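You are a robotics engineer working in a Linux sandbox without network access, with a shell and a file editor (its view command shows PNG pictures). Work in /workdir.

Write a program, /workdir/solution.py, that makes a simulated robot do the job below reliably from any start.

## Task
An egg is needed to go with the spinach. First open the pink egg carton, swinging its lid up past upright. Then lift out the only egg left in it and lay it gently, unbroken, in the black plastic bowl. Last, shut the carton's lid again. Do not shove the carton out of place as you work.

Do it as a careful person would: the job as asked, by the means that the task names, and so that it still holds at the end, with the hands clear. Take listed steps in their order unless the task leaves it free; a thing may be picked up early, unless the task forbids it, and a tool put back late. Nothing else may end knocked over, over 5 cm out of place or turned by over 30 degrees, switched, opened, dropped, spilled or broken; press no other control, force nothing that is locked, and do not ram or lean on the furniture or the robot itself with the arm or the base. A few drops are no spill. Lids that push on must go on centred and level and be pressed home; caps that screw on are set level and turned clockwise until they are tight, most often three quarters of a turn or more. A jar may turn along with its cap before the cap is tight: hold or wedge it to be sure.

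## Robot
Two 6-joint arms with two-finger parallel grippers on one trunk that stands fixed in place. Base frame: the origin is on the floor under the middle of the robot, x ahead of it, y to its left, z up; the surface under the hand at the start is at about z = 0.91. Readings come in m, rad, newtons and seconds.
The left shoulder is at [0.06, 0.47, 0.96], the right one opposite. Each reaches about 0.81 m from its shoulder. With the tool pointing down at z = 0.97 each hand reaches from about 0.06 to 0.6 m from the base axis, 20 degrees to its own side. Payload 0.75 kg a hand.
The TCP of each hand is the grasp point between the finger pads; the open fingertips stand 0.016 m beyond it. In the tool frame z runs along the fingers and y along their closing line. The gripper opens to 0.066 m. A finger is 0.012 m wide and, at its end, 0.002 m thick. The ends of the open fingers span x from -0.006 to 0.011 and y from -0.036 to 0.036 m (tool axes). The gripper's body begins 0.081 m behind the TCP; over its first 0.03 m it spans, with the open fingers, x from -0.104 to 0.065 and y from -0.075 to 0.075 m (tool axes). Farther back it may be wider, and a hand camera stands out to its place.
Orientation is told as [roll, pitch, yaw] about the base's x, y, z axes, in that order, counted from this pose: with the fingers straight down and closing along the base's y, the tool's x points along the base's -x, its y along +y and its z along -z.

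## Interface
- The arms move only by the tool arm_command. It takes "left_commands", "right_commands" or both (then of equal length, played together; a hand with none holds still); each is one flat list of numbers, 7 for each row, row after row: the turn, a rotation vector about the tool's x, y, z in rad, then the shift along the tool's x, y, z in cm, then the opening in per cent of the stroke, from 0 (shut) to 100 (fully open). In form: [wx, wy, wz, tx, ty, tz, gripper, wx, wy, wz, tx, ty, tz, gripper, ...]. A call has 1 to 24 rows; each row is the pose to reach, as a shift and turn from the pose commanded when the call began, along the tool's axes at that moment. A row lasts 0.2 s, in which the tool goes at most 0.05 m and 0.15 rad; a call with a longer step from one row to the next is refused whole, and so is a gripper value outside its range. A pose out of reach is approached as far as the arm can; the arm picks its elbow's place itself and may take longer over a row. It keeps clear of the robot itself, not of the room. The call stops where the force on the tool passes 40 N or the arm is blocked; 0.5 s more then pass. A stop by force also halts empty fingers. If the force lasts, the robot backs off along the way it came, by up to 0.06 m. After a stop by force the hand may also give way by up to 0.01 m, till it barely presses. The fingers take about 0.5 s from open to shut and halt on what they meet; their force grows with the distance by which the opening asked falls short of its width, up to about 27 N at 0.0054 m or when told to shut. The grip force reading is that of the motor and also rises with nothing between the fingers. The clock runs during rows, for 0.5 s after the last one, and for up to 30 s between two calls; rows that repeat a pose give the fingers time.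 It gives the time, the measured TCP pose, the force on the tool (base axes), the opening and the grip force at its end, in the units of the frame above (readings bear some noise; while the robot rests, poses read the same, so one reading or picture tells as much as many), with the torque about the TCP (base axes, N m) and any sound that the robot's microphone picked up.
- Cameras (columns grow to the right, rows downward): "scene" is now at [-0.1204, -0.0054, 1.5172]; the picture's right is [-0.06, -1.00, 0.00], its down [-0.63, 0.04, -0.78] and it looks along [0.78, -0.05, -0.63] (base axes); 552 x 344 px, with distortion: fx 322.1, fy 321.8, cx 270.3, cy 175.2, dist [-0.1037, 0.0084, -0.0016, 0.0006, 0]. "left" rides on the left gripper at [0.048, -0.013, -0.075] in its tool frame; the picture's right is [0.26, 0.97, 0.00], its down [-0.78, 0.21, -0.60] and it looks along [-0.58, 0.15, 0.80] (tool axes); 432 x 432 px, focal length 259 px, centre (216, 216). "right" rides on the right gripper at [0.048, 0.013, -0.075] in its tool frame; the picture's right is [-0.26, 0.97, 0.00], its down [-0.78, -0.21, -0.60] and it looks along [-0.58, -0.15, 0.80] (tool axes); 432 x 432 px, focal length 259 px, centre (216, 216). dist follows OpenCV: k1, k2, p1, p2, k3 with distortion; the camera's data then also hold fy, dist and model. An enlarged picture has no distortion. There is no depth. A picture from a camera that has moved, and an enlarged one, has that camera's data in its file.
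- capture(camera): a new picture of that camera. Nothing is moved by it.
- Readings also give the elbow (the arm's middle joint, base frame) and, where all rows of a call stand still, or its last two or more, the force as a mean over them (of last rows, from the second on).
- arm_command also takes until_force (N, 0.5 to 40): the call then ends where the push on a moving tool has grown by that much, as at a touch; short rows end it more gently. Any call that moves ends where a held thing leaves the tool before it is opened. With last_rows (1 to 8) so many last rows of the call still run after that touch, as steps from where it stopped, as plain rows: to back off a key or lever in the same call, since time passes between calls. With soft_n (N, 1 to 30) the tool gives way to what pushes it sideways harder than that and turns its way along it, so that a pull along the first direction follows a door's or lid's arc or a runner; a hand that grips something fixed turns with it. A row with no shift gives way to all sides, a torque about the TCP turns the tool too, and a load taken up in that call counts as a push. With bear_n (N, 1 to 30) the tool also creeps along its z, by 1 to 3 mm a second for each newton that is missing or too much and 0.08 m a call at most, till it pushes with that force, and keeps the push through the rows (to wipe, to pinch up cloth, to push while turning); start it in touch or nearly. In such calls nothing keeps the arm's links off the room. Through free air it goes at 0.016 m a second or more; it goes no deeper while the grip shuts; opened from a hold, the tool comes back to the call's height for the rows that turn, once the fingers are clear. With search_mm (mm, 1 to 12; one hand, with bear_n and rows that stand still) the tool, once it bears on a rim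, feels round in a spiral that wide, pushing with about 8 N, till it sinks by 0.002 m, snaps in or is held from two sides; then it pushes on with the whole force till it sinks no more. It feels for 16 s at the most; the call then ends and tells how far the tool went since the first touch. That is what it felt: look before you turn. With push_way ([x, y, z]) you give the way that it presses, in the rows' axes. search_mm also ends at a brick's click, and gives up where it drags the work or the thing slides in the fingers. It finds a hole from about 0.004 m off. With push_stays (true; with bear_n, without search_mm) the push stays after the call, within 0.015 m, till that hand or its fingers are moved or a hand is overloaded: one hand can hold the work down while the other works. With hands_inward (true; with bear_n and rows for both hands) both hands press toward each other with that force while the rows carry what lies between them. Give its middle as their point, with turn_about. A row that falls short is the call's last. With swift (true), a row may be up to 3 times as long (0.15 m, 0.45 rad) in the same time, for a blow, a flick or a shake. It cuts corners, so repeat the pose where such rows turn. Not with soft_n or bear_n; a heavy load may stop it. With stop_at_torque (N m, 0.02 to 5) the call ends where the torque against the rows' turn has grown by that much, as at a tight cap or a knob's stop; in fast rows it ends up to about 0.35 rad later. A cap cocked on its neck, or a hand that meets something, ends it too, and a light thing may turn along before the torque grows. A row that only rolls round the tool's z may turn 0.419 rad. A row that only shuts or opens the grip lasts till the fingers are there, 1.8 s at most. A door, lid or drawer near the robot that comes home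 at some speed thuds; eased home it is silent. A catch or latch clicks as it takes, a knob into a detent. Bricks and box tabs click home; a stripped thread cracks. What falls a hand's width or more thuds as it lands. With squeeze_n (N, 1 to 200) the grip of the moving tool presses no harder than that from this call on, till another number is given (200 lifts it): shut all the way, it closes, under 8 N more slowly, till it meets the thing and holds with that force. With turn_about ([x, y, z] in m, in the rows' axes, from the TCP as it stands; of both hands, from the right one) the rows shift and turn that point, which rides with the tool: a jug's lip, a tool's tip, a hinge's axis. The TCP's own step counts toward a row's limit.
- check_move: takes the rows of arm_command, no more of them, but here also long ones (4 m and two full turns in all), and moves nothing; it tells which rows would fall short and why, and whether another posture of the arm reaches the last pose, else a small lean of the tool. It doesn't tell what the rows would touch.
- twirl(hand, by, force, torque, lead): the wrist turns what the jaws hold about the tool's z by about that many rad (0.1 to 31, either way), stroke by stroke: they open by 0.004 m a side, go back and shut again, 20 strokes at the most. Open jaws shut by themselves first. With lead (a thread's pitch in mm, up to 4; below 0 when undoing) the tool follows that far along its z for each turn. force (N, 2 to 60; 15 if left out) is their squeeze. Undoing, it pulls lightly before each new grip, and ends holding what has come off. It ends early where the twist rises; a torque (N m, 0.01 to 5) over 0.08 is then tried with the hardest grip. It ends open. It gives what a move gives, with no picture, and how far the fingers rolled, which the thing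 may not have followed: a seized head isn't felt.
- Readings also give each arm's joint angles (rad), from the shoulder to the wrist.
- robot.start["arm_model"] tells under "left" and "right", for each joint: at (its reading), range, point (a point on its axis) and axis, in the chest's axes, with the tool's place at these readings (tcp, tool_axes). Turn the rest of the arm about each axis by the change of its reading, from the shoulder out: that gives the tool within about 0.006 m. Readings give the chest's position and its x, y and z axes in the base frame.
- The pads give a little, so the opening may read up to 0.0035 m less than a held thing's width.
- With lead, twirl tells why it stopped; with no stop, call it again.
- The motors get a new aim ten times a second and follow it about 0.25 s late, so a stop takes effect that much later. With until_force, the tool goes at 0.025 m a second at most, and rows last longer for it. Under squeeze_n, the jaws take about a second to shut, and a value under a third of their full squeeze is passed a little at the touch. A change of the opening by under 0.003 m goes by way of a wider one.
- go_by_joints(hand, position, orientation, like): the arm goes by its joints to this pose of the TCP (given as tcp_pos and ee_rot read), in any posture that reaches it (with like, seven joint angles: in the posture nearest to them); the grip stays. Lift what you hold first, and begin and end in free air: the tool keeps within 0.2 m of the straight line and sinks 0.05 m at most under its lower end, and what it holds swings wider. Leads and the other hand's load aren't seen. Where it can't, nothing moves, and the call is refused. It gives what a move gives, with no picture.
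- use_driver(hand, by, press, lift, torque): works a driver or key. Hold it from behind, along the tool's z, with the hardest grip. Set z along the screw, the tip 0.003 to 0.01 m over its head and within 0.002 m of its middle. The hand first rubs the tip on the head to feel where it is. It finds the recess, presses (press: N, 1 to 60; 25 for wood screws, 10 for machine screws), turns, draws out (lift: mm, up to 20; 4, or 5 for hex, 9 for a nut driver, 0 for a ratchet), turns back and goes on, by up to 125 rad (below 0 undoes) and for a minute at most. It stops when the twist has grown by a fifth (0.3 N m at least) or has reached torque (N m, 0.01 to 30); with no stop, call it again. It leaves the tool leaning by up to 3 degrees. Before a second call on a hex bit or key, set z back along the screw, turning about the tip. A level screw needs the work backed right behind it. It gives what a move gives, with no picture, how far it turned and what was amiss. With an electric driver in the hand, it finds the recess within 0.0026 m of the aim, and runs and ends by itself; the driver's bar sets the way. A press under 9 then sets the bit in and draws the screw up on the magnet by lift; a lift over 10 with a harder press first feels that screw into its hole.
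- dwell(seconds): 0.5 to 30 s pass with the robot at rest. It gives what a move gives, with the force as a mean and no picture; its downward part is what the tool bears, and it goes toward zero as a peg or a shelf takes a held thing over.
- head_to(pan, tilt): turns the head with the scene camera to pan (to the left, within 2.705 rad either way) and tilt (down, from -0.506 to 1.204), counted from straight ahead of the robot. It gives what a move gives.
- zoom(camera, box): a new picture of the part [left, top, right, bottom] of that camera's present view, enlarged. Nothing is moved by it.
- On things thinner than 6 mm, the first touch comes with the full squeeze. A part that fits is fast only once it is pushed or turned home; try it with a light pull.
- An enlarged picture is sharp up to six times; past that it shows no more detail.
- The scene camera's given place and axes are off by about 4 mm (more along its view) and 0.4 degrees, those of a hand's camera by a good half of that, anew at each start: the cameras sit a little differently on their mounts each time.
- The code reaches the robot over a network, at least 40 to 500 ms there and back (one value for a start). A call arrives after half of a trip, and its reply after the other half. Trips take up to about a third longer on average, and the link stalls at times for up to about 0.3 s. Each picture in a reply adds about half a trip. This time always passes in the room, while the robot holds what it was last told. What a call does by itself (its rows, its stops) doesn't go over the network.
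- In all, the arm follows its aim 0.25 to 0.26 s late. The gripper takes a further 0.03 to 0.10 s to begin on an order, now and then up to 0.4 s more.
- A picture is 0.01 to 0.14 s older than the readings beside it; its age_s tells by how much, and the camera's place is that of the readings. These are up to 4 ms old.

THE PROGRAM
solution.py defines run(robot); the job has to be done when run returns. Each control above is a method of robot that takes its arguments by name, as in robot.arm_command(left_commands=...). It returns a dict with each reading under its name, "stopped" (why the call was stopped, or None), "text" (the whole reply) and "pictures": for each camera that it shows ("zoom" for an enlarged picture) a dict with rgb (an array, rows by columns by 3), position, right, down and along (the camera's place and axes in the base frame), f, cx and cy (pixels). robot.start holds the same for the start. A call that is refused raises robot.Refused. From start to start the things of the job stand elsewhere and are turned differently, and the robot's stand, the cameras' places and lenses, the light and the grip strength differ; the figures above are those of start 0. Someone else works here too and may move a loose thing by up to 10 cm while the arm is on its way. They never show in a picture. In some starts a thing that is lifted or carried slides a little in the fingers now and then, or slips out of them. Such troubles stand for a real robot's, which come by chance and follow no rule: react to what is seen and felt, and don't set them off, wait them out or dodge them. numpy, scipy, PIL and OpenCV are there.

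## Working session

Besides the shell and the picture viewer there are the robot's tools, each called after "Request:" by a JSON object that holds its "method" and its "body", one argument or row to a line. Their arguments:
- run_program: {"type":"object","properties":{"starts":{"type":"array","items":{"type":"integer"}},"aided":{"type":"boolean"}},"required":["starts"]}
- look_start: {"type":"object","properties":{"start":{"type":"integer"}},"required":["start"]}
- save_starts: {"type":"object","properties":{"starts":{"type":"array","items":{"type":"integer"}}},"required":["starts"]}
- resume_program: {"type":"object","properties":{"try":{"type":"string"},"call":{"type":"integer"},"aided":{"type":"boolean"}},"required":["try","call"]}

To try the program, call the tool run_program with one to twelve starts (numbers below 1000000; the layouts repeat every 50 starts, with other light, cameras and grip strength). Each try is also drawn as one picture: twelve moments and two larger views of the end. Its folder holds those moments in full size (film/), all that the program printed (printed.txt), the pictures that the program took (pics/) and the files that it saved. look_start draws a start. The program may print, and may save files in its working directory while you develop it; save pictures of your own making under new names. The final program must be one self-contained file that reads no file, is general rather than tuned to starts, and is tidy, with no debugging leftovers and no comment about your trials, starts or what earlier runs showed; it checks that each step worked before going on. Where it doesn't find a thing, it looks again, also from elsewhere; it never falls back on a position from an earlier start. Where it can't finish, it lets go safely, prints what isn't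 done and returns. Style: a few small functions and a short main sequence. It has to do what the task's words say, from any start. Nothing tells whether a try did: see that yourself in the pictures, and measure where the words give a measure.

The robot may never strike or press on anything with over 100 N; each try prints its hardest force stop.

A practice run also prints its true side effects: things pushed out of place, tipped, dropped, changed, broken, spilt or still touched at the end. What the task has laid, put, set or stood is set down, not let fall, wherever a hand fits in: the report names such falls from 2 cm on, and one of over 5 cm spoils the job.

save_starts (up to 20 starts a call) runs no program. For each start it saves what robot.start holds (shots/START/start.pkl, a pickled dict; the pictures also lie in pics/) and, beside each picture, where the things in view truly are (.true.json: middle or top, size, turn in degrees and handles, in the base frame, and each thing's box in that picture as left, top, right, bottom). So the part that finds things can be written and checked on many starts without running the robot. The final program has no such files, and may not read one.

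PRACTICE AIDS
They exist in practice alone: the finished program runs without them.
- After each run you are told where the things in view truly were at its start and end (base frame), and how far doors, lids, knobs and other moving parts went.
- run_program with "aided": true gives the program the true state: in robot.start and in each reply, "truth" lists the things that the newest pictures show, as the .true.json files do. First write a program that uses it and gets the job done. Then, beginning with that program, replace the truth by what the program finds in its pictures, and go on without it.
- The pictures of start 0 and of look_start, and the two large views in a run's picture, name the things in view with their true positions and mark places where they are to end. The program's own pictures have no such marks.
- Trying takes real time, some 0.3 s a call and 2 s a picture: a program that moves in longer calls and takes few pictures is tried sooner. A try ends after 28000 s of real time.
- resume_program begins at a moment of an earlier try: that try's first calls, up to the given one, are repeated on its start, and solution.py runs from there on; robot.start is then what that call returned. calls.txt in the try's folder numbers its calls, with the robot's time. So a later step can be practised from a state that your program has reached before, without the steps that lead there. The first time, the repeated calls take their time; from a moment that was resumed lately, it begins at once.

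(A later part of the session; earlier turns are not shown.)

```bash
cd /workdir && sed -n 420,745p solution.py
```

```text
    pixels, inside = edging(view, solids, 250)
    spots = view.on_level(pixels, np.vstack(solids)[:, 2].mean()) + shifts[:, None]
    scores = contrast(view, kind, view.project(spots.reshape(-1, 3)).reshape(len(shifts), -1, 2), inside)
    return shifts[scores.argmax()], scores.max()


def best_swing(view, solids, kind, limit):
    """The turn about the camera, up to `limit` about each axis, at which the solids stand out best."""
    pixels, inside = edging(view, solids, 700)
    rays, best = np.c_[(pixels - view.centre) / view.focal, np.ones(len(pixels))], np.zeros(3)
    for span in (limit, limit / 5):
        trials = best + grid(span, span, span)
        turned = rays @ spin(trials).transpose(0, 2, 1)
        best = trials[contrast(view, kind, turned[..., :2] / turned[..., 2:] * view.focal + view.centre, inside).argmax()]
    return view.at[:3, :3] @ best


# ---------------------------------------------------------------- the things

def rounded(front, back, half, z, radius=0.011):
    angles = (np.arange(4)[:, None] + np.linspace(0, 1, 4)).ravel() * np.pi / 2
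    x = np.repeat([back - radius, front + radius, front + radius, back - radius], 4)
    y = np.repeat([half - radius, half - radius, radius - half, radius - half], 4)
    return np.c_[x + radius * np.cos(angles), y + radius * np.sin(angles), np.full(16, z)]


def lathe(profile, sides=16):
    """A solid of revolution about z from (radius, height) pairs."""
    angles = np.arange(sides) * 2 * np.pi / sides
    return np.vstack([np.c_[r * np.cos(angles), r * np.sin(angles), np.full(sides, z)] for r, z in profile])


# The carton's frame: x to the back, y along it, z up from the table. The lid's frame lies in the hinge.
HINGE = np.array([0.053, 0.0, 0.040])
LID_DEPTH, HALF_LENGTH, CELL = 0.106, 0.148, 0.048
CELLS = np.array([[(i - 0.5) * CELL, (j - 2.5) * CELL, 0] for i in range(2) for j in range(6)])
CUP = lathe([(0.0120, 0), (0.0170, 0.005), (0.0213, 0.015), (0.0255, 0.028), (0.0245, 0.036)])
TRAY = [CUP + cell for cell in CELLS] + [
    np.vstack([rounded(-0.053, 0.053, HALF_LENGTH, z, 0.006) for z in (0.036, 0.040)])]
TRAY_FRONT = np.array([[x, y, z] for x, z in ((-0.0407, 0.048), (-0.053, 0.04), (-0.045, 0)) for y in (-0.14, 0.14)])
LID = [np.vstack([rounded(-LID_DEPTH, 0, HALF_LENGTH, z) for z in (0, 0.003)]),
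       np.vstack([rounded(-0.102, -0.004, 0.144, 0.003), rounded(-0.0942, -0.0115, 0.137, 0.0293)])]
LID_MARKS = [(np.array([[-0.0818, -0.0513], [-0.0584, -0.0513], [-0.0584, 0.0563], [-0.0818, 0.0563]]) @ np.eye(2, 3)
              + 0.0293 * UP, "rose")] + [
    (np.array([[-0.0971, y + 0.0087, 0.0072], [-0.0971, y - 0.0087, 0.0072],
               [-0.0956, y - 0.0087, 0.0164], [-0.0956, y + 0.0087, 0.0164]]), "light") for y in (-CELL, CELL)]

BOWL = [lathe([(0.055, 0), (0.073, 0.055)], 32), lathe([(0.0815, 0.052), (0.0815, 0.059)], 32)]
BOWL_MOUTH = lathe([(0.0763, 0.059)], 32)
BOWL_FLOOR = 0.003

# The egg stands along z, with its widest girth at the origin.
EGG_RADIUS, EGG_IN_CELL = 0.0212, 0.0317
EGG = lathe([(EGG_RADIUS * np.sin(t) * (1 + 0.13 * np.cos(t)), 0.0035 - 0.028 * np.cos(t))
             for t in np.linspace(0.1, np.pi - 0.1, 13)], 20)


def lid_frame(carton, angle):
    return carton @ pose(HINGE, spin([0, angle, 0]))


def carton_model(carton, angle):
    lid = lid_frame(carton, angle)
    return ([place(carton, part) for part in TRAY] + [place(lid, part) for part in LID],
            [(place(lid, points), kind) for points, kind in LID_MARKS])


def bowl_model(bowl):
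    return [place(bowl, part) for part in BOWL], [(place(bowl, BOWL_MOUTH), "light")]


def egg_model(egg):
    return [place(egg, EGG)], []


def leant(egg, about_x, about_y):
    return egg @ pose(axes=spin([about_x, about_y, 0]))


# ---------------------------------------------------------------- the hand's camera

def nominal_mount(arm):
    along, right = np.array([-0.577, 0.153 * arm.sign, 0.802]), np.array([0.256 * arm.sign, 0.967, 0])
    axes = Rotation.from_matrix(np.transpose([right, np.cross(along, right), along])).as_matrix()
    return pose([0.048, -0.013 * arm.sign, -0.075], axes)


def study_camera(arm, views):
    """Learn where the camera truly sits on the tool, and its colour cast, from the open fingers in its pictures."""
    camera = views[0]
    camera.at = nominal_mount(arm)
    ends = np.vstack([finger[FINGER_EDGES] for finger in fingers(STROKE)])
    share = np.linspace(0.08, 0.92, 14)[:, None, None]
    points = (ends[:, 0] * (1 - share) + ends[:, 1] * share).reshape(-1, 3)
    course = camera.project(points + 0.01 * np.tile(ends[:, 1] - ends[:, 0], (len(share), 1))) - camera.project(points)
    normals = course[:, ::-1] * [1, -1] / norm(course, axis=1)[:, None]
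    offset = np.zeros(3)
    for span, blur in ((0.007, 2.0), (0.001, 0.8)):
        spots = camera.project(points - offset)
        J = np.transpose([np.sum((camera.project(points - offset - d) - spots) * normals, 1) / 1e-4
                          for d in 1e-4 * np.eye(3)])
        probes = spots[:, None] + np.arange(-40.5, 40.6, 0.5)[:, None] * normals[:, None]
        tones = np.array([[view.sample(np.sqrt(gaussian_filter(view.rgb[..., c], 0.7) + 8), probes)
                           for c in range(3)] for view in views])
        edge = gaussian_filter(np.minimum(norm(tones[..., 2:] - tones[..., :-2], axis=1), 2 / blur).mean(0), (0, blur))
        trials = grid(span, span, span, steps=23)
        where = np.clip(np.round((trials @ J.T + 40) * 2).astype(int), 0, 160)
        offset = offset + trials[edge[np.arange(len(points)), where].mean(1).argmax()]
    camera.at = arm.mount = shifted(nominal_mount(arm), offset)
    arm.tint = tint_of(views[1].rgb, camera.cover([finger[:7] for finger in fingers(STROKE)]))


def hand_view(arm):
    """A picture from the hand at rest, its camera placed by the arm's true pose and its fingers hidden."""
    arm.take(arm.robot.dwell(seconds=0.5))
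    picture = arm.robot.capture(camera=arm.side)["pictures"][arm.side]
    if arm.mount is None:
        study_camera(arm, [View(picture), View(arm.robot.start["pictures"][arm.side])])
    view = View(picture, arm.tint)
    view.at = arm.true() @ arm.mount
    view.hidden = view.cover([place(arm.true(), finger) for finger in fingers(arm.gap)], grow=6)
    return view


def sight(arm, name, model, rims, start=(), spread=(), in_front=(), wide=False):
    """Fit a thing of known place in the hand's picture, and so learn where the hand truly is.

    model(move, *extra) gives the thing's shape, moved by a pose; its fitted extras are returned.
    A thing far from its place may have been moved: that is believed only at a second try,
    when the head camera has found it anew.
    """
    leeway = 0.012 if not wide else 0.06 if arm.astray else 0.03
    view, tool = hand_view(arm), arm.true()
    view.hidden |= view.cover(in_front, grow=8)

    def shape(x):
        return model(tool @ np.linalg.inv(nudged(tool, x)), *x[6:])

    def fit_from(nearer):
        x = np.r_[0, 0, 0, nearer * tool[:3, 2], start]
        swing = best_swing(view, shape(x)[0], rims[0], min(deg(18), 7 * leeway))
        x[:6] -= np.r_[swing, np.cross(swing, tool[:3, 3] - view.at[:3, 3])]
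        return fit(view, shape, np.r_[np.zeros(6), start], np.r_[[0.05] * 3, [0.012] * 3, spread], rims,
                   [16, 12, 8, 6, 4, 3, 2, 2, 2], x)

    fits = map(fit_from, (0, -0.008, 0.008, -0.016, 0.016) if wide else (0,))
    x, covariance, share = max(fits, key=lambda found: round(20 * found[2]))
    arm.astray = share < 0.4 or norm(x[3:6]) > leeway
    if arm.astray:
        raise Trouble(f"the {arm.side} hand does not see the {name} where it was")
    arm.learn(nudged(tool, x), covariance[:6, :6])
    return x[6:]


# ---------------------------------------------------------------- the scene

MIDDLE = np.array([0.5, 0.05, TABLE])
WORKTOP = grid(0.3, 0.5, 0, steps=81)
HEAD_TURNS = [(0.4, 0.0), (-0.4, 0.0), (0.0, 0.25), (0.0, 0.0)]     # pan and tilt from the head's first pose
EGG_SEEN = 0.05     # the least score of an egg; a highlight in the bowl stays below it


class Scene:
    """The robot and what it has last seen."""

    def __init__(self, robot):
        self.robot = robot
        self.arms = [Arm(robot, "left"), Arm(robot, "right")]
        self.carton = self.lid = self.bowl = self.egg = self.head = None
        self.head_error = np.zeros(3)
        rgb = robot.start["pictures"]["scene"]["rgb"]
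        low, high = np.percentile(rgb[..., 1], [70, 95])
        self.tint = tint_of(rgb, (rgb[..., 1] >= low) & (rgb[..., 1] <= high))
        self.holder = self.held = None      # the arm that holds the egg, and the egg's pose in its tool

    def look(self, point=None, radius=0.2):
        """The head camera's picture, enlarged round a point if one is given, with the arms hidden."""
        if point is None:
            view = self.head = View(self.robot.capture(camera="scene")["pictures"]["scene"], self.tint)
        else:
            size = np.array(self.head.size[::-1])
            half = size * min(0.5, radius * self.head.focal[0] / self.head.depth(point) / size[0])
            centre = np.clip(self.head.project(point)[0], half, size - half)
            corners = [int(x) for x in (*(centre - half), *(centre + half))]
            view = View(self.robot.zoom(camera="scene", box=corners)["pictures"]["zoom"], self.tint)
        view.at[:3, 3] += self.head_error
        view.hidden = view.cover([part for arm in self.arms for part in arm.solids()], grow=3)
        return view

    def find(self, *finders):
        """Run the finders on a new picture; for one that fails, turn the head and look again."""
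        self.look()
        for finder in finders:
            poses = iter(np.add(HEAD_TURNS, self.robot.start["head pan, tilt"]).tolist())
            while not finder(self):
                pan, tilt = next(poses, (None, None))
                if pan is None:
                    raise Trouble(f"cannot {finder.__name__.replace('_', ' the ')}")
                self.robot.head_to(pan=pan, tilt=min(tilt, 1.2))
                self.robot.dwell(seconds=0.5)
                self.look()

    def in_tray(self, point):
        return np.all(np.abs(place(np.linalg.inv(self.carton), point)[:2]) < [0.05, HALF_LENGTH])

    def in_bowl(self, point):
        return norm(point[:2] - self.bowl[:2]) < 0.06

    def is_open(self):
        return self.lid > deg(98)

    def sight_carton(self, arm, wide=False):
        self.lid, = sight(arm, "carton", lambda move, lid: carton_model(move @ self.carton, lid), ("pink", "rose"),
                          [self.lid], [0.04], wide=wide)

    def sight_egg(self, arm, wide=False):
        lean = sight(arm, "egg", lambda move, *lean: egg_model(move @ leant(self.egg, *lean)), ("white",) * 2,
                     [0, 0], [0.15, 0.15], [place(self.carton, TRAY_FRONT)] * (self.holder is None), wide)
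        self.egg = leant(self.egg, *lean)

    def sight_bowl(self, arm, wide=False):
        sight(arm, "bowl", lambda move: (bowl_model(move @ pose(self.bowl))[0], []), ("drab",) * 2,
              in_front=[place(arm.true() @ self.held, 1.1 * EGG)], wide=wide)


def find_carton(scene):
    """Fit the carton from where it was last seen, else from the pinkest spot of the worktop.

    Its known size also tells how far the head camera sits off along its view.
    """
    rough = MIDDLE + best_shift(scene.head, carton_model(pose(MIDDLE), scene.lid or 0)[0], "rose", WORKTOP)[0]
    view = scene.look(rough + 0.05 * UP, 0.27)

    def standing(x):
        return pose([x[0], x[1], TABLE], spin(x[2] * UP))

    def model(x):
        return carton_model(shifted(standing(x), -x[4] * view.at[:3, 2]), x[3])

    def fit_from(start, lid_spread=0.3, depth_spread=0.015):
        return fit(view, model, start, [0.02, 0.02, 0.2, lid_spread, depth_spread], ("pink", "rose"), [12, 8, 6, 4, 3, 2, 2])

    def guess(turn, lid):
        shift, score = best_shift(view, model([*rough[:2], turn, lid, 0])[0], "pink", grid(0.09, 0.06, 0, steps=21))
        return score, [*(rough + shift)[:2], turn, lid, 0]

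    fits = []
    if scene.carton is not None:
        fits.append(fit_from([*scene.carton[:2, 3], np.arctan2(*scene.carton[1::-1, 0]), scene.lid, 0], 0.03, 0.001))
    if not fits or fits[0][2] < 0.7:
        fits += [fit_from(max(guess(turn, lid) for turn in deg(np.arange(-45, 46, 15)))[1])
                 for lid in deg([5, 20, 35, 50, 65, 80, 110])]
    x, _, share = max(fits, key=lambda found: found[2])
    if share < 0.6:
        return False
    scene.carton, scene.lid = standing(x), x[3]
    scene.head_error += x[4] * view.at[:3, 2]
    scene.head.at[:3, 3] += x[4] * view.at[:3, 2]
    return True


def find_bowl(scene):
    """Try the blackest bowl-shaped spots of the worktop, the likeliest first, in enlarged pictures."""
    def model(x):
        return bowl_model(pose([x[0], x[1], TABLE]))

    def fit_in(view, start, reaches):
        return fit(view, model, start[:2], [0.02, 0.02], ("black",) * 2, reaches)

    shifts, guesses = WORKTOP, []
    for _ in range(8):
        shift = best_shift(scene.head, model(MIDDLE)[0], "black", shifts)[0]
        shifts = shifts[norm(shifts - shift, axis=1) > 0.08]
        rough = MIDDLE + shift + best_shift(scene.head, model(MIDDLE + shift)[0], "black", grid(0.03, 0.03, 0))[0]
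        guesses.append(fit_in(scene.head, rough, [4, 3, 2, 2]))
    for rough, _, _ in sorted(guesses, key=lambda found: -found[2])[:3]:
        view = scene.look(np.r_[rough, TABLE + 0.03], 0.25)
        x, _, share = fit_in(view, rough, [10, 6, 4, 3, 2, 2])
        if share > 0.45:
            scene.bowl = np.r_[x, TABLE]
            return True
    return False


def egg_near(scene, point, radius):
    """The best egg round the point in an enlarged picture: its score (outline times contrast) and its pose."""
    point = np.r_[point[:2], TABLE + 0.03]
    view = scene.look(point, 0.2)
    view.hidden |= view.cover([place(scene.carton, TRAY_FRONT)], grow=2)
    view.hidden |= view.cover(bowl_model(pose(scene.bowl))[0]) & ~view.cover([BOWL_MOUTH * [0.95, 0.95, 1] + scene.bowl])
    spot = point + best_shift(view, [EGG + point], "white", grid(radius, radius, 0, steps=71))[0]
    height = EGG_IN_CELL if scene.in_tray(spot) else EGG_RADIUS + BOWL_FLOOR * scene.in_bowl(spot)
    expected = np.r_[view.on_level(view.project(spot), TABLE + height)[0], 0, 0]

    def fit_from(axes):
        x, _, share = fit(view, lambda x: egg_model(leant(pose(x[:3], axes), *x[3:])), expected,
                          [0.01, 0.01, 0.002, 0.2, 0.1], ("white",) * 2, [6, 4, 3, 2, 2])
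        return share + 0.1 * axes[2, 2], leant(pose(x[:3], axes), *x[3:])

    lying = [spin(turn * UP) @ spin([0, np.pi / 2, 0]) for turn in deg(np.arange(0, 360, 45))]
    share, egg = max(map(fit_from, lying + [np.eye(3)] * int(scene.in_tray(spot))), key=lambda found: found[0])
    score = share * contrast(view, "white", *edging(view, egg_model(egg)[0], 250))
    return score, egg


def find_egg(scene):
    """Look in the carton, in the bowl, where the egg last was and at the whitest spots of the worktop."""
    places = [(scene.carton[:3, 3], 0.15), (scene.bowl, 0.05)]
    if scene.egg is not None:
        places.append((scene.egg[:3, 3], 0.06))
    shifts = WORKTOP[MIDDLE[0] + WORKTOP[:, 0] < scene.carton[0, 3] + HINGE[0]]
    for _ in range(4):
        shift = best_shift(scene.head, [EGG + MIDDLE + 0.025 * UP], "white", shifts)[0]
        shifts = shifts[norm(shifts - shift, axis=1) > 0.05]
        places.append((MIDDLE + shift, 0.05))
    best = EGG_SEEN
    for point, radius in places:
        score, egg = egg_near(scene, point, radius)
        if score > best:
            best, scene.egg = score, egg
        if best > 1.6 * EGG_SEEN:
            break
    return best > EGG_SEEN


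# ---------------------------------------------------------------- the steps
```

```bash
cd /workdir && sed -n 745,1070p solution.py
```

```text
# ---------------------------------------------------------------- the steps

OPEN, HALF_OPEN, SHUT = deg(105), deg(62), deg(4)
PINCH_LEAN = deg(13)                        # how the lid's front wall leans between the pads
TIP = np.array([0.0032, 0.0, 0.0166])       # the middle of the fingertips, in tool axes
SQUEEZE = 8.0
CARRY_HEIGHT = 0.10


def back(T, distance):
    return T @ pose([0, 0, -distance])


def choose(plans, task):
    """The first of these (arm, tool poses, ...) that its arm does with ease, else the easiest."""
    best, most = None, 0.0
    for plan in plans:
        ease = plan[0].ease(*plan[1])
        if ease > most:
            best, most = plan, ease
        if ease > 0.25:
            break
    if best is None:
        raise Trouble(f"no arm can reach to {task}")
    return best


def nearest_first(scene, thing):
    return sorted(scene.arms, key=lambda arm: norm(arm.shoulder - thing[:3, 3]))


def park(arm):
    """Draw an empty hand back along its fingers, then up and aside."""
    if arm.opening < 100:
        arm.grip(100)
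    if arm.true()[2, 3] < TABLE + 0.18:
        clear = back(arm.true(), 0.05)
        arm.go(clear, shifted(clear, max(0, TABLE + 0.15 - clear[2, 3]) * UP))
    arm.swing(PARKED)


# The lid is worked with the hand turned on its side, one finger above the other.

def at_lid(scene, arm, angle, point, tilt, outward=0.0, behind=0.0):
    """The pose that brings the fingertips, or a spot lower by `outward`, to a point of the lid."""
    axes = scene.carton[:3, :3] @ tool_axes(0, tilt, deg(90) * arm.sign)
    finger = TIP - [0, np.sign(axes[2, 1]) * outward, behind]
    return tool_at(place(lid_frame(scene.carton, angle), point), axes, finger)


def reach_for_lid(scene, arc_at, task):
    """Choose the arm and the place along the lid for arc_at(arm, y), and sight the carton from above."""
    arm, arc = choose(((arm, arc_at(arm, y * arm.sign)) for arm in nearest_first(scene, scene.carton)
                       for y in (0.09, 0.12, 0.02, -0.02, -0.09)), task)
    if arm.astray or not arm.sightings:
        axes = scene.carton[:3, :3] @ tool_axes(0, deg(35))
        arm.swing(arm.solve(tool_at(place(scene.carton, [0, 0, 0.05]), axes, [0, 0, 0.18])))
        scene.sight_carton(arm, wide=True)
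    return arm, arc


def open_lid(scene):
    """Slip the lower finger of the open hand under the lid's lip and swing the lid up."""
    def arc_at(arm, y):
        angles = np.linspace(max(scene.lid - deg(3.4), deg(1)), OPEN, 12)
        x, z = (np.interp(angles, deg([15, 30, 45, 60, 75]), table)
                for table in ([-0.097, -0.096, -0.088, -0.078, -0.075], [0, 0, 0.003, 0.014, 0.026]))
        return [at_lid(scene, arm, angles[k], [x[k], y, z[k]], deg(68 + 0.6 * k), STROKE / 2) for k in range(12)]

    arm, arc = reach_for_lid(scene, arc_at, "open the lid")
    inward = scene.carton[:3, 0]
    arm.swing(arm.solve(shifted(arc[0], 0.09 * UP - 0.075 * inward)))
    arm.go(shifted(arc[0], 0.05 * UP - 0.075 * inward))
    scene.sight_carton(arm, wide=True)
    arm.go(shifted(arc[0], -0.03 * inward), within=0.003)
    scene.sight_carton(arm)
    arm.go(shifted(arc[0], -0.014 * inward), speed=0.006, within=0.002)
    arm.go(arc[0], speed=0.006, within=0.0025)
    arm.go(*arc[1:], speed=0.008, within=0.003)
    scene.lid = OPEN


def turn_lid_down(scene):
    """Pinch the lid's front wall and turn it about the hinge; a mere push would slide the empty carton."""
    def arc_at(arm, y):
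        return [at_lid(scene, arm, angle, [-0.0985, y, 0.012], np.pi - angle - PINCH_LEAN)
                for angle in np.linspace(scene.lid, HALF_OPEN, 10)]

    arm, arc = reach_for_lid(scene, arc_at, "pinch the lid")
    arm.swing(arm.solve(shifted(arc[0], -0.13 * scene.carton[:3, 0])))
    scene.sight_carton(arm, wide=True)
    arm.go(back(arc[0], 0.05), within=0.003)
    scene.sight_carton(arm)
    arm.go(back(arc[0], 0.015), speed=0.01)
    arm.go(arc[0], speed=0.006, within=0.002)
    arm.grip(0, rows=7, squeeze_n=SQUEEZE)
    arm.go(*(shifted(T, 0.002 * UP) for T in arc[1:]), speed=0.005)
    scene.lid = HALF_OPEN
    arm.grip(100)
    clear = shifted(arm.true(), -0.06 * scene.carton[:3, 0])
    arm.go(clear, shifted(clear, 0.06 * UP))


def press_lid(scene):
    """Bear down on the lid's top edge with the back of the lower finger until the lid is home."""
    def arc_at(arm, y):
        return [at_lid(scene, arm, angle, [-0.0942, y, 0.0293], deg(52), STROKE / 2 + 0.007 + 0.004 * angle, 0.012)
                for angle in np.linspace(scene.lid, 0, 10)]

    arm, arc = reach_for_lid(scene, arc_at, "press the lid")
    above = shifted(arc[0], 0.03 * UP)
    arm.swing(arm.solve(shifted(above, -0.1 * scene.carton[:3, 0])))
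    scene.sight_carton(arm, wide=True)
    arm.go(above, within=0.003)
    arm.go(*arc, speed=0.006)
    scene.lid = 0.0
    arm.go(shifted(arc[-1], 0.03 * UP))


def shut_lid(scene):
    if scene.lid > HALF_OPEN + deg(6):
        turn_lid_down(scene)
    else:
        press_lid(scene)


def closes_on_egg(arm, widest):
    arm.grip(0, rows=7, squeeze_n=SQUEEZE)
    return 0.038 < arm.gap < widest


def note_held(scene, arm):
    scene.holder, scene.held = arm, np.linalg.inv(arm.true()) @ scene.egg


def carry(scene, *targets, speed=0.012, within=None):
    """Move the hand that holds the egg, and feel that the egg is still there."""
    arm = scene.holder
    try:
        arm.go(*targets, speed=speed, within=within)
    finally:
        scene.egg = arm.true() @ scene.held
        if arm.reply["stopped"]:
            arm.grip(0, rows=7, squeeze_n=SQUEEZE)
        if arm.gap < 0.03:
            scene.holder = None
            raise Trouble("the egg slipped out of the fingers")


def pick_egg(scene):
    """Pinch the egg across its girth, with the hand clear of the lid, and lift it.

    In the tray the fingertips come to rest on the cell's walls, which end level with that girth.
    """
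    centre, axis = scene.egg[:3, 3], scene.egg[:3, 2]
    in_tray, upright = scene.in_tray(centre), abs(axis[2]) > 0.7
    facing = np.arctan2(*(scene.carton[:3, 0] if upright else axis * np.sign(axis[0]))[1::-1])

    def plans():
        for arm, tilt, turn in itertools.product(nearest_first(scene, scene.egg), (12, 18, 25, 32, 40), (0, 15)):
            depth = [-0.0003 * max(0, tilt - 18), 0, 0.002] if in_tray else [0, 0, 0.011]
            T, lifted = (tool_at(point, tool_axes(facing - deg(turn) * arm.sign, deg(lean)), TIP - depth)
                         for point, lean in ((centre, tilt), (np.r_[centre[:2], TABLE + 0.09], tilt + 10)))
            bracket = place(np.linalg.inv(lid_frame(scene.carton, scene.lid)) @ T, [-0.104, 0, -0.081])
            if bracket[2] < -0.015 or abs(bracket[1]) > HALF_LENGTH + 0.08:
                yield arm, [back(T, 0.08), T, lifted]

    arm, (above, at, lifted) = choose(plans(), "pick up the egg")
    arm.swing(arm.solve(shifted(above, 0.04 * UP)))
    if in_tray:
        scene.sight_carton(arm, wide=True)
    arm.go(above)
    scene.sight_egg(arm, wide=not upright)
    arm.go(back(at, 0.035), speed=0.012, within=0.003)
    scene.sight_egg(arm)
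    for _ in range(3):
        arm.go(back(at, 0.015), speed=0.008, within=0.002)
        arm.grip(100 * (0.047 if in_tray else 0.056) / STROKE)
        arm.go(at, speed=0.003)
        if closes_on_egg(arm, 0.045):
            note_held(scene, arm)
            carry(scene, shifted(arm.true(), 0.005 * UP), speed=0.001)      # lets a finger slip off the cell's wall
            return carry(scene, lifted, speed=0.008)
        at = shifted(at, 0.003 * UP * np.sign(arm.gap - 0.041))
        arm.grip(100)
    raise Trouble("the fingers do not close on the egg")


def hand_over(scene):
    """Pass the egg to the other hand, low over the worktop, the two jaws crosswise."""
    giver = scene.holder
    taker, = (arm for arm in scene.arms if arm is not giver)

    def plans():
        for y, x, heading in itertools.product((0, -0.05, 0.05), (-0.11, -0.15, -0.19), (90, 75)):
            spot = np.array([scene.carton[0, 3] + x, y, TABLE + CARRY_HEIGHT])
            offer = tool_axes(-giver.sign * deg(heading), deg(62), -giver.sign * deg(90))
            take = tool_axes(-taker.sign * deg(90), deg(62))
            if taker.ease(*(tool_at(spot, take, [0, 0, away]) for away in (0.09, -0.01))) > 0.25:
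                yield giver, [tool_at(spot, offer, scene.held[:3, 3])], take

    _, (offer,), axes = choose(plans(), "hand the egg over")
    carry(scene, offer)
    take = tool_at(scene.egg[:3, 3], axes, TIP - [0, 0, 0.013])
    taker.swing(taker.solve(shifted(back(take, 0.10), 0.04 * UP)))
    taker.go(take @ pose([0.012, 0, -0.10]))
    scene.sight_egg(taker, wide=True)
    taker.go(back(take, 0.05), speed=0.012, within=0.003)
    scene.sight_egg(taker)
    taker.go(back(take, 0.025), speed=0.008, within=0.002)
    taker.go(take, speed=0.006, within=0.002)
    if not closes_on_egg(taker, 0.056):
        raise Trouble(f"the {taker.side} hand missed the egg")
    note_held(scene, taker)
    park(giver)


def laying_plans(arm, held, spot):
    """Tool poses that hold the egg over a spot and on it; a tilted hand reaches a little beyond, to clear a rim."""
    for tilt in (10, 20, 30, 38):
        axes = tool_axes(np.arctan2(*(spot - arm.shoulder)[1::-1]), deg(tilt))
        resting = spot + axes[:, 2] * [0.015, 0.015, 0] - place(pose(axes=axes @ held[:3, :3]), EGG)[:, 2].min() * UP
        yield arm, [tool_at(resting + height * UP, axes, held[:3, 3]) for height in (0.085, 0.001)]


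def lay_egg(scene, spots, sight_from_above=None):
    """Carry the egg over the first of the spots that its hand reaches, lower it till it rests and let go."""
    arm, (above, down) = choose((plan for spot in spots for plan in laying_plans(scene.holder, scene.held, spot)),
                                "lay the egg down")
    short_of = shifted(above, 0.01 * UP + 0.045 * above[:3, 0] * [1, 1, 0])
    carry(scene, shifted(arm.true(), max(0, short_of[2, 3] - arm.true()[2, 3]) * UP), short_of)
    if sight_from_above:
        sight_from_above(arm, wide=True)
    carry(scene, above, shifted(down, 0.04 * UP), within=0.004)
    carry(scene, shifted(down, 0.014 * UP), speed=0.008, within=0.003)
    carry(scene, down, speed=0.003)
    scene.holder = None
    arm.grip(min(100, 100 * (arm.gap + 0.012) / STROKE))
    arm.go(shifted(back(arm.true(), 0.02), 0.015 * UP), speed=0.008)


def move_egg(scene):
    if scene.holder is None:
        pick_egg(scene)
    floor = scene.bowl + BOWL_FLOOR * UP
    if all(arm.ease(*poses) < 0.1 for arm, poses in list(laying_plans(scene.holder, np.eye(4), floor))[:3]):
        hand_over(scene)
    lay_egg(scene, [floor], scene.sight_bowl)


# ---------------------------------------------------------------- the job

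def survey(scene, *finders):
    """Take the hands out of the head camera's way, and find things anew."""
    for arm in scene.arms:
        if arm is not scene.holder:
            park(arm)
    if scene.holder:
        aside = np.array([scene.carton[0, 3] - 0.12, 0.42 * scene.holder.sign, TABLE + CARRY_HEIGHT + 0.02])
        carry(scene, tool_at(aside, tool_axes(0, deg(20)), scene.held[:3, 3]))
    scene.find(*finders)


def lid_is_open(scene):
    survey(scene, find_carton)
    return scene.is_open()


def egg_is_in_bowl(scene):
    if scene.holder:
        survey(scene, find_carton, find_bowl)
        return False
    survey(scene, find_carton, find_bowl, find_egg)
    return scene.in_bowl(scene.egg[:3, 3])


def lid_is_shut(scene):
    survey(scene, find_carton)
    return scene.lid < SHUT


STEPS = [("open the carton", open_lid, lid_is_open),
         ("lay the egg in the bowl", move_egg, egg_is_in_bowl),
         ("shut the carton", shut_lid, lid_is_shut)]


def achieve(scene, act, done, tries=6):
    """Look and act by turns until the step is seen to be done."""
    for left in reversed(range(tries + 1)):
        try:
            if done(scene):
                return True
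            if left:
                act(scene)
        except (Trouble, scene.robot.Refused) as trouble:
            print("Trouble:", trouble)
    return False


def let_go(scene):
    """Lay the egg, if it is still held, on a free spot of the worktop, and clear the hands."""
    try:
        if scene.holder:
            spots = [np.array([scene.carton[0, 3] - 0.12, y * scene.holder.sign, TABLE]) for y in (0.1, 0.2, 0.3, 0.0)]
            lay_egg(scene, [spot for spot in spots if norm(spot - scene.bowl) > 0.17])
        for arm in scene.arms:
            park(arm)
    except (Trouble, scene.robot.Refused) as trouble:
        print("Trouble:", trouble)


def run(robot):
    scene = Scene(robot)
    for k, (_, act, done) in enumerate(STEPS):
        if not achieve(scene, act, done):
            let_go(scene)
            print("Not done:", "; ".join(name for name, *_ in STEPS[k:]))
            return
    print("Done: the egg lies in the bowl and the carton is shut.")
```

Request:
{"method": "run_program", "body": {
  "starts": [20,21,22,23,24,25,26,27],
  "aided": false
}}

```text
start 20: the program ran to its end; ended at 232 s after 118 calls; force stops 0; side effects: none; picture: runs/030_start20/film.png
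truly, at the start (base frame, m): egg carton lid middle [0.503, -0.12, 0.979], turned to 6.8 degrees (shut 0.0, open 165.0); black plastic bowl middle [0.445, 0.135, 0.939], turned -9.0 degrees; egg carton middle [0.5, -0.12, 0.93], turned -90.0 degrees
truly, at the end (base frame, m): egg carton lid middle [0.501, -0.117, 0.973], turned to -0.0 degrees (shut 0.0, open 165.0); egg middle [0.444, 0.145, 0.934], turned -130.0 degrees; black plastic bowl middle [0.445, 0.135, 0.939], turned -9.0 degrees; spinach leaf middle [0.622, -0.467, 0.979], turned 10.0 degrees; spinach leaf middle [0.629, -0.481, 0.98], turned -169.0 degrees; spinach leaf middle [0.63, -0.512, 0.974], turned -140.0 degrees; spinach leaf middle [0.639, -0.44, 0.971], turned -47.0 degrees; spinach leaf middle [0.643, -0.43, 0.977], turned -42.0 degrees; spinach leaf middle [0.654, -0.54, 0.972], turned -126.0 degrees; spinach leaf middle [0.662, -0.536, 0.973], turned -133.0 degrees; spinach leaf middle [0.668, -0.415, 0.975], turned 104.0 degrees; spinach leaf middle [0.667, -0.409, 0.973], turned 107.0 degrees; spinach leaf middle [0.686, -0.497, 0.982], turned 121.0 degrees; spinach leaf middle [0.685, -0.5, 0.987], turned 29.0 degrees; spinach leaf middle [0.679, -0.464, 0.971], turned -22.0 degrees; spinach leaf middle [0.686, -0.482, 0.98], turned -57.0 degrees
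truly, parts that move: egg carton lid turns from 0 (shut) to 165 (open) degrees: 6.8 at the start, -0 to 103.9 on the way, -0 at the end; seasoning jar flip lid turns from 0 (shut) to 150 (open) degrees: -0 at the start, -0 to -0 on the way, -0 at the end
Done: the egg lies in the bowl and the carton is shut.

start 21: the program ran to its end; ended at 201 s after 102 calls; force stops 0; side effects: none; picture: runs/030_start21/film.png
truly, at the start (base frame, m): egg carton lid middle [0.453, -0.02, 0.979], turned to 6.8 degrees (shut 0.0, open 165.0); egg middle [0.426, 0.004, 0.945], turned -140.0 degrees; black plastic bowl middle [0.345, 0.277, 0.939], turned -171.0 degrees; egg carton middle [0.45, -0.02, 0.93], turned -90.0 degrees; spinach leaf middle [0.593, -0.329, 0.977], turned -42.0 degrees; spinach leaf middle [0.617, -0.308, 0.973], turned 107.0 degrees; spinach leaf middle [0.589, -0.34, 0.971], turned -47.0 degrees; spinach leaf middle [0.572, -0.367, 0.979], turned 10.0 degrees; spinach leaf middle [0.618, -0.315, 0.975], turned 104.0 degrees
truly, at the end (base frame, m): egg carton lid middle [0.452, -0.021, 0.973], turned to -0.0 degrees (shut 0.0, open 165.0); egg middle [0.362, 0.243, 0.935], turned -136.0 degrees; black plastic bowl middle [0.349, 0.272, 0.939], turned -171.0 degrees; spinach leaf middle [0.58, -0.412, 0.974], turned -140.0 degrees; spinach leaf middle [0.579, -0.38, 0.98], turned -169.0 degrees; spinach leaf middle [0.572, -0.367, 0.979], turned 10.0 degrees; spinach leaf middle [0.604, -0.44, 0.972], turned -126.0 degrees; spinach leaf middle [0.612, -0.436, 0.973], turned -133.0 degrees; spinach leaf middle [0.589, -0.34, 0.971], turned -47.0 degrees; spinach leaf middle [0.593, -0.329, 0.977], turned -42.0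 degrees; spinach leaf middle [0.635, -0.4, 0.987], turned 29.0 degrees; spinach leaf middle [0.636, -0.397, 0.982], turned 121.0 degrees; spinach leaf middle [0.6, -0.323, 0.964], turned 161.0 degrees; spinach leaf middle [0.596, 0.472, 0.918], turned -69.0 degrees; spinach leaf middle [0.636, -0.382, 0.98], turned -57.0 degrees; spinach leaf middle [0.644, -0.455, 0.967], turned 107.0 degrees
truly, parts that move: egg carton lid turns from 0 (shut) to 165 (open) degrees: 6.8 at the start, -0 to 104.3 on the way, -0 at the end; seasoning jar flip lid turns from 0 (shut) to 150 (open) degrees: -0 at the start, -0 to -0 on the way, -0 at the end
Done: the egg lies in the bowl and the carton is shut.

start 22: the program ran to its end; ended at 252 s after 111 calls; force stops 0; side effects: none; picture: runs/030_start22/film.png
truly, at the start (base frame, m): egg carton lid middle [0.503, -0.12, 0.979], turned to 6.8 degrees (shut 0.0, open 165.0); black plastic bowl middle [0.529, 0.131, 0.939], turned -16.0 degrees; egg carton middle [0.5, -0.12, 0.93], turned -90.0 degrees
truly, at the end (base frame, m): egg carton lid middle [0.504, -0.119, 0.973], turned to -0.0 degrees (shut 0.0, open 165.0); egg middle [0.547, 0.127, 0.934], turned -112.0 degrees; black plastic bowl middle [0.529, 0.131, 0.939], turned -16.0 degrees; spinach leaf middle [0.622, -0.467, 0.979], turned 10.0 degrees; spinach leaf middle [0.629, -0.481, 0.98], turned -169.0 degrees; spinach leaf middle [0.63, -0.512, 0.974], turned -140.0 degrees; spinach leaf middle [0.639, -0.44, 0.971], turned -47.0 degrees; spinach leaf middle [0.643, -0.43, 0.977], turned -42.0 degrees; spinach leaf middle [0.654, -0.54, 0.972], turned -126.0 degrees; spinach leaf middle [0.662, -0.536, 0.973],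 turned -133.0 degrees; spinach leaf middle [0.668, -0.415, 0.975], turned 104.0 degrees; spinach leaf middle [0.667, -0.409, 0.973], turned 107.0 degrees; spinach leaf middle [0.686, -0.497, 0.982], turned 121.0 degrees; spinach leaf middle [0.685, -0.5, 0.987], turned 29.0 degrees; spinach leaf middle [0.679, -0.464, 0.971], turned -22.0 degrees; spinach leaf middle [0.686, -0.482, 0.98], turned -57.0 degrees
truly, parts that move: egg carton lid turns from 0 (shut) to 165 (open) degrees: 6.8 at the start, -0 to 103.9 on the way, -0 at the end; seasoning jar flip lid turns from 0 (shut) to 150 (open) degrees: -0 at the start, -0 to -0 on the way, -0 at the end
Done: the egg lies in the bowl and the carton is shut.

start 23: the program ran to its end; ended at 229 s after 108 calls; force stops 0; side effects: none; picture: runs/030_start23/film.png
truly, at the start (base frame, m): egg carton lid middle [0.453, -0.17, 0.979], turned to 6.8 degrees (shut 0.0, open 165.0); black plastic bowl middle [0.364, 0.209, 0.939], turned 13.0 degrees; egg carton middle [0.45, -0.17, 0.93], turned -90.0 degrees
truly, at the end (base frame, m): egg carton lid middle [0.451, -0.167, 0.973], turned to -0.0 degrees (shut 0.0, open 165.0); egg middle [0.37, 0.216, 0.934], turned -128.0 degrees; black plastic bowl middle [0.364, 0.209, 0.939], turned 13.0 degrees; spinach leaf middle [0.572, -0.517, 0.979], turned 10.0 degrees; spinach leaf middle [0.579, -0.53, 0.98], turned -169.0 degrees; spinach leaf middle [0.589, -0.49, 0.971], turned -47.0 degrees; spinach leaf middle [0.58, -0.562, 0.974], turned -140.0 degrees; spinach leaf middle [0.593, -0.479, 0.977], turned -42.0 degrees; spinach leaf middle [0.592, -0.574, 0.967], turned -154.0 degrees; spinach leaf middle [0.618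, -0.465, 0.975], turned 104.0 degrees; spinach leaf middle [0.617, -0.458, 0.973], turned 107.0 degrees; spinach leaf middle [0.604, -0.59, 0.972], turned -126.0 degrees; spinach leaf middle [0.612, -0.586, 0.973], turned -133.0 degrees; spinach leaf middle [0.629, -0.514, 0.971], turned -22.0 degrees; spinach leaf middle [0.636, -0.547, 0.982], turned 121.0 degrees; spinach leaf middle [0.635, -0.55, 0.987], turned 29.0 degrees
truly, parts that move: egg carton lid turns from 0 (shut) to 165 (open) degrees: 6.8 at the start, -0 to 103.6 on the way, -0 at the end; seasoning jar flip lid turns from 0 (shut) to 150 (open) degrees: -0 at the start, -0 to -0 on the way, -0 at the end
Done: the egg lies in the bowl and the carton is shut.

start 24: the program ran to its end; ended at 268 s after 119 calls; force stops 0; side effects: none; picture: runs/030_start24/film.png
truly, at the start (base frame, m): egg carton lid middle [0.503, -0.22, 0.979], turned to 6.8 degrees (shut 0.0, open 165.0); black plastic bowl middle [0.403, 0.155, 0.939], turned 49.0 degrees; egg carton middle [0.5, -0.22, 0.93], turned -90.0 degrees
truly, at the end (base frame, m): egg carton lid middle [0.501, -0.218, 0.973], turned to -0.0 degrees (shut 0.0, open 165.0); egg middle [0.395, 0.15, 0.933], turned -135.0 degrees; black plastic bowl middle [0.403, 0.155, 0.939], turned 49.0 degrees; spinach leaf middle [0.622, -0.567, 0.979], turned 10.0 degrees; spinach leaf middle [0.629, -0.58, 0.98], turned -169.0 degrees; spinach leaf middle [0.639, -0.54, 0.971], turned -47.0 degrees; spinach leaf middle [0.643, -0.529, 0.977], turned -42.0 degrees; egg carton middle [0.501, -0.218, 0.93], turned -90.0 degrees; spinach leaf middle [0.63, -0.612, 0.974], turned -140.0 degrees; spinach leaf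 middle [0.667, -0.508, 0.973], turned 107.0 degrees; spinach leaf middle [0.668, -0.515, 0.975], turned 104.0 degrees; spinach leaf middle [0.642, -0.624, 0.967], turned -154.0 degrees; spinach leaf middle [0.654, -0.64, 0.972], turned -126.0 degrees; spinach leaf middle [0.679, -0.564, 0.971], turned -22.0 degrees; spinach leaf middle [0.662, -0.636, 0.973], turned -133.0 degrees; spinach leaf middle [0.686, -0.597, 0.982], turned 121.0 degrees
truly, parts that move: egg carton lid turns from 0 (shut) to 165 (open) degrees: 6.8 at the start, -0 to 104.5 on the way, -0 at the end; seasoning jar flip lid turns from 0 (shut) to 150 (open) degrees: -0 at the start, -0 to -0 on the way, -0 at the end
Done: the egg lies in the bowl and the carton is shut.

start 25: the program ran to its end; ended at 220 s after 111 calls; force stops 0; side effects: none; picture: runs/030_start25/film.png
truly, at the start (base frame, m): egg carton lid middle [0.453, -0.22, 0.979], turned to 6.8 degrees (shut 0.0, open 165.0); black plastic bowl middle [0.388, 0.117, 0.939], turned -19.0 degrees; egg carton middle [0.45, -0.22, 0.93], turned -90.0 degrees; spinach leaf middle [0.593, -0.529, 0.977], turned -42.0 degrees; spinach leaf middle [0.617, -0.508, 0.973], turned 107.0 degrees; spinach leaf middle [0.572, -0.567, 0.979], turned 10.0 degrees; spinach leaf middle [0.618, -0.515, 0.975], turned 104.0 degrees; spinach leaf middle [0.596, 0.272, 0.918], turned -69.0 degrees
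truly, at the end (base frame, m): egg carton lid middle [0.454, -0.219, 0.973], turned to -0.0 degrees (shut 0.0, open 165.0); egg middle [0.393, 0.123, 0.934], turned -135.0 degrees; black plastic bowl middle [0.388, 0.117, 0.939], turned -20.0 degrees; spinach leaf middle [0.572, -0.567, 0.979], turned 10.0 degrees; spinach leaf middle [0.579, -0.58, 0.98], turned -169.0 degrees; spinach leaf middle [0.593, -0.529, 0.977], turned -42.0 degrees; spinach leaf middle [0.589, -0.54, 0.971], turned -47.0 degrees; spinach leaf middle [0.58, -0.612, 0.974], turned -140.0 degrees; spinach leaf middle [0.617, -0.508, 0.973], turned 107.0 degrees; spinach leaf middle [0.618, -0.515, 0.975], turned 104.0 degrees; egg carton middle [0.454, -0.219, 0.93], turned -89.0 degrees; spinach leaf middle [0.592, -0.624, 0.967], turned -154.0 degrees; spinach leaf middle [0.629, -0.564, 0.971], turned -22.0 degrees; spinach leaf middle [0.604, -0.64, 0.972], turned -126.0 degrees; spinach leaf middle [0.636, -0.597, 0.982], turned 121.0 degrees; spinach leaf middle [0.636, -0.582, 0.98], turned -57.0 degrees
truly, parts that move: egg carton lid turns from 0 (shut) to 165 (open) degrees: 6.8 at the start, -0 to 103.9 on the way, -0 at the end; seasoning jar flip lid turns from 0 (shut) to 150 (open) degrees: -0 at the start, -0 to -0 on the way, -0 at the end
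Done: the egg lies in the bowl and the carton is shut.

start 26: the program ran to its end; ended at 232 s after 117 calls; force stops 0; side effects: none; picture: runs/030_start26/film.png
truly, at the start (base frame, m): egg carton lid middle [0.553, -0.12, 0.979], turned to 6.8 degrees (shut 0.0, open 165.0); black plastic bowl middle [0.44, 0.157, 0.939], turned 4.0 degrees; egg carton middle [0.55, -0.12, 0.93], turned -90.0 degrees
truly, at the end (base frame, m): egg carton lid middle [0.559, -0.122, 0.973], turned to -0.0 degrees (shut 0.0, open 165.0); egg middle [0.43, 0.156, 0.935], turned -93.0 degrees; black plastic bowl middle [0.44, 0.157, 0.939], turned 4.0 degrees; spinach leaf middle [0.672, -0.467, 0.979], turned 10.0 degrees; spinach leaf middle [0.679, -0.481, 0.98], turned -169.0 degrees; spinach leaf middle [0.68, -0.512, 0.974], turned -140.0 degrees; spinach leaf middle [0.689, -0.44, 0.971], turned -47.0 degrees; spinach leaf middle [0.693, -0.43, 0.977], turned -42.0 degrees
truly, parts that move: egg carton lid turns from 0 (shut) to 165 (open) degrees: 6.8 at the start, -0 to 103.2 on the way, -0 at the end; seasoning jar flip lid turns from 0 (shut) to 150 (open) degrees: -0 at the start, -0 to -0 on the way, -0 at the end
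Done: the egg lies in the bowl and the carton is shut.

start 27: the program ran to its end; ended at 282 s after 122 calls; force stops 0; side effects: none; picture: runs/030_start27/film.png
truly, at the start (base frame, m): egg carton lid middle [0.553, -0.17, 0.979], turned to 6.8 degrees (shut 0.0, open 165.0); black plastic bowl middle [0.411, 0.102, 0.939], turned -96.0 degrees; egg carton middle [0.55, -0.17, 0.93], turned -90.0 degrees
truly, at the end (base frame, m): egg carton lid middle [0.549, -0.168, 0.973], turned to -0.0 degrees (shut 0.0, open 165.0); egg middle [0.521, 0.1, 0.934], turned -113.0 degrees; black plastic bowl middle [0.508, 0.097, 0.939], turned -94.0 degrees; spinach leaf middle [0.672, -0.517, 0.979], turned 10.0 degrees; spinach leaf middle [0.679, -0.531, 0.98], turned -169.0 degrees; spinach leaf middle [0.68, -0.562, 0.974], turned -140.0 degrees; spinach leaf middle [0.689, -0.49, 0.971], turned -47.0 degrees; spinach leaf middle [0.693, -0.48, 0.977], turned -42.0 degrees
truly, parts that move: egg carton lid turns from 0 (shut) to 165 (open) degrees: 6.8 at the start, -0 to 106 on the way, -0 at the end; seasoning jar flip lid turns from 0 (shut) to 150 (open) degrees: -0 at the start, -0 to -0 on the way, -0 at the end
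Trouble: the left hand does not see the bowl where it was
Done: the egg lies in the bowl and the carton is shut.
```

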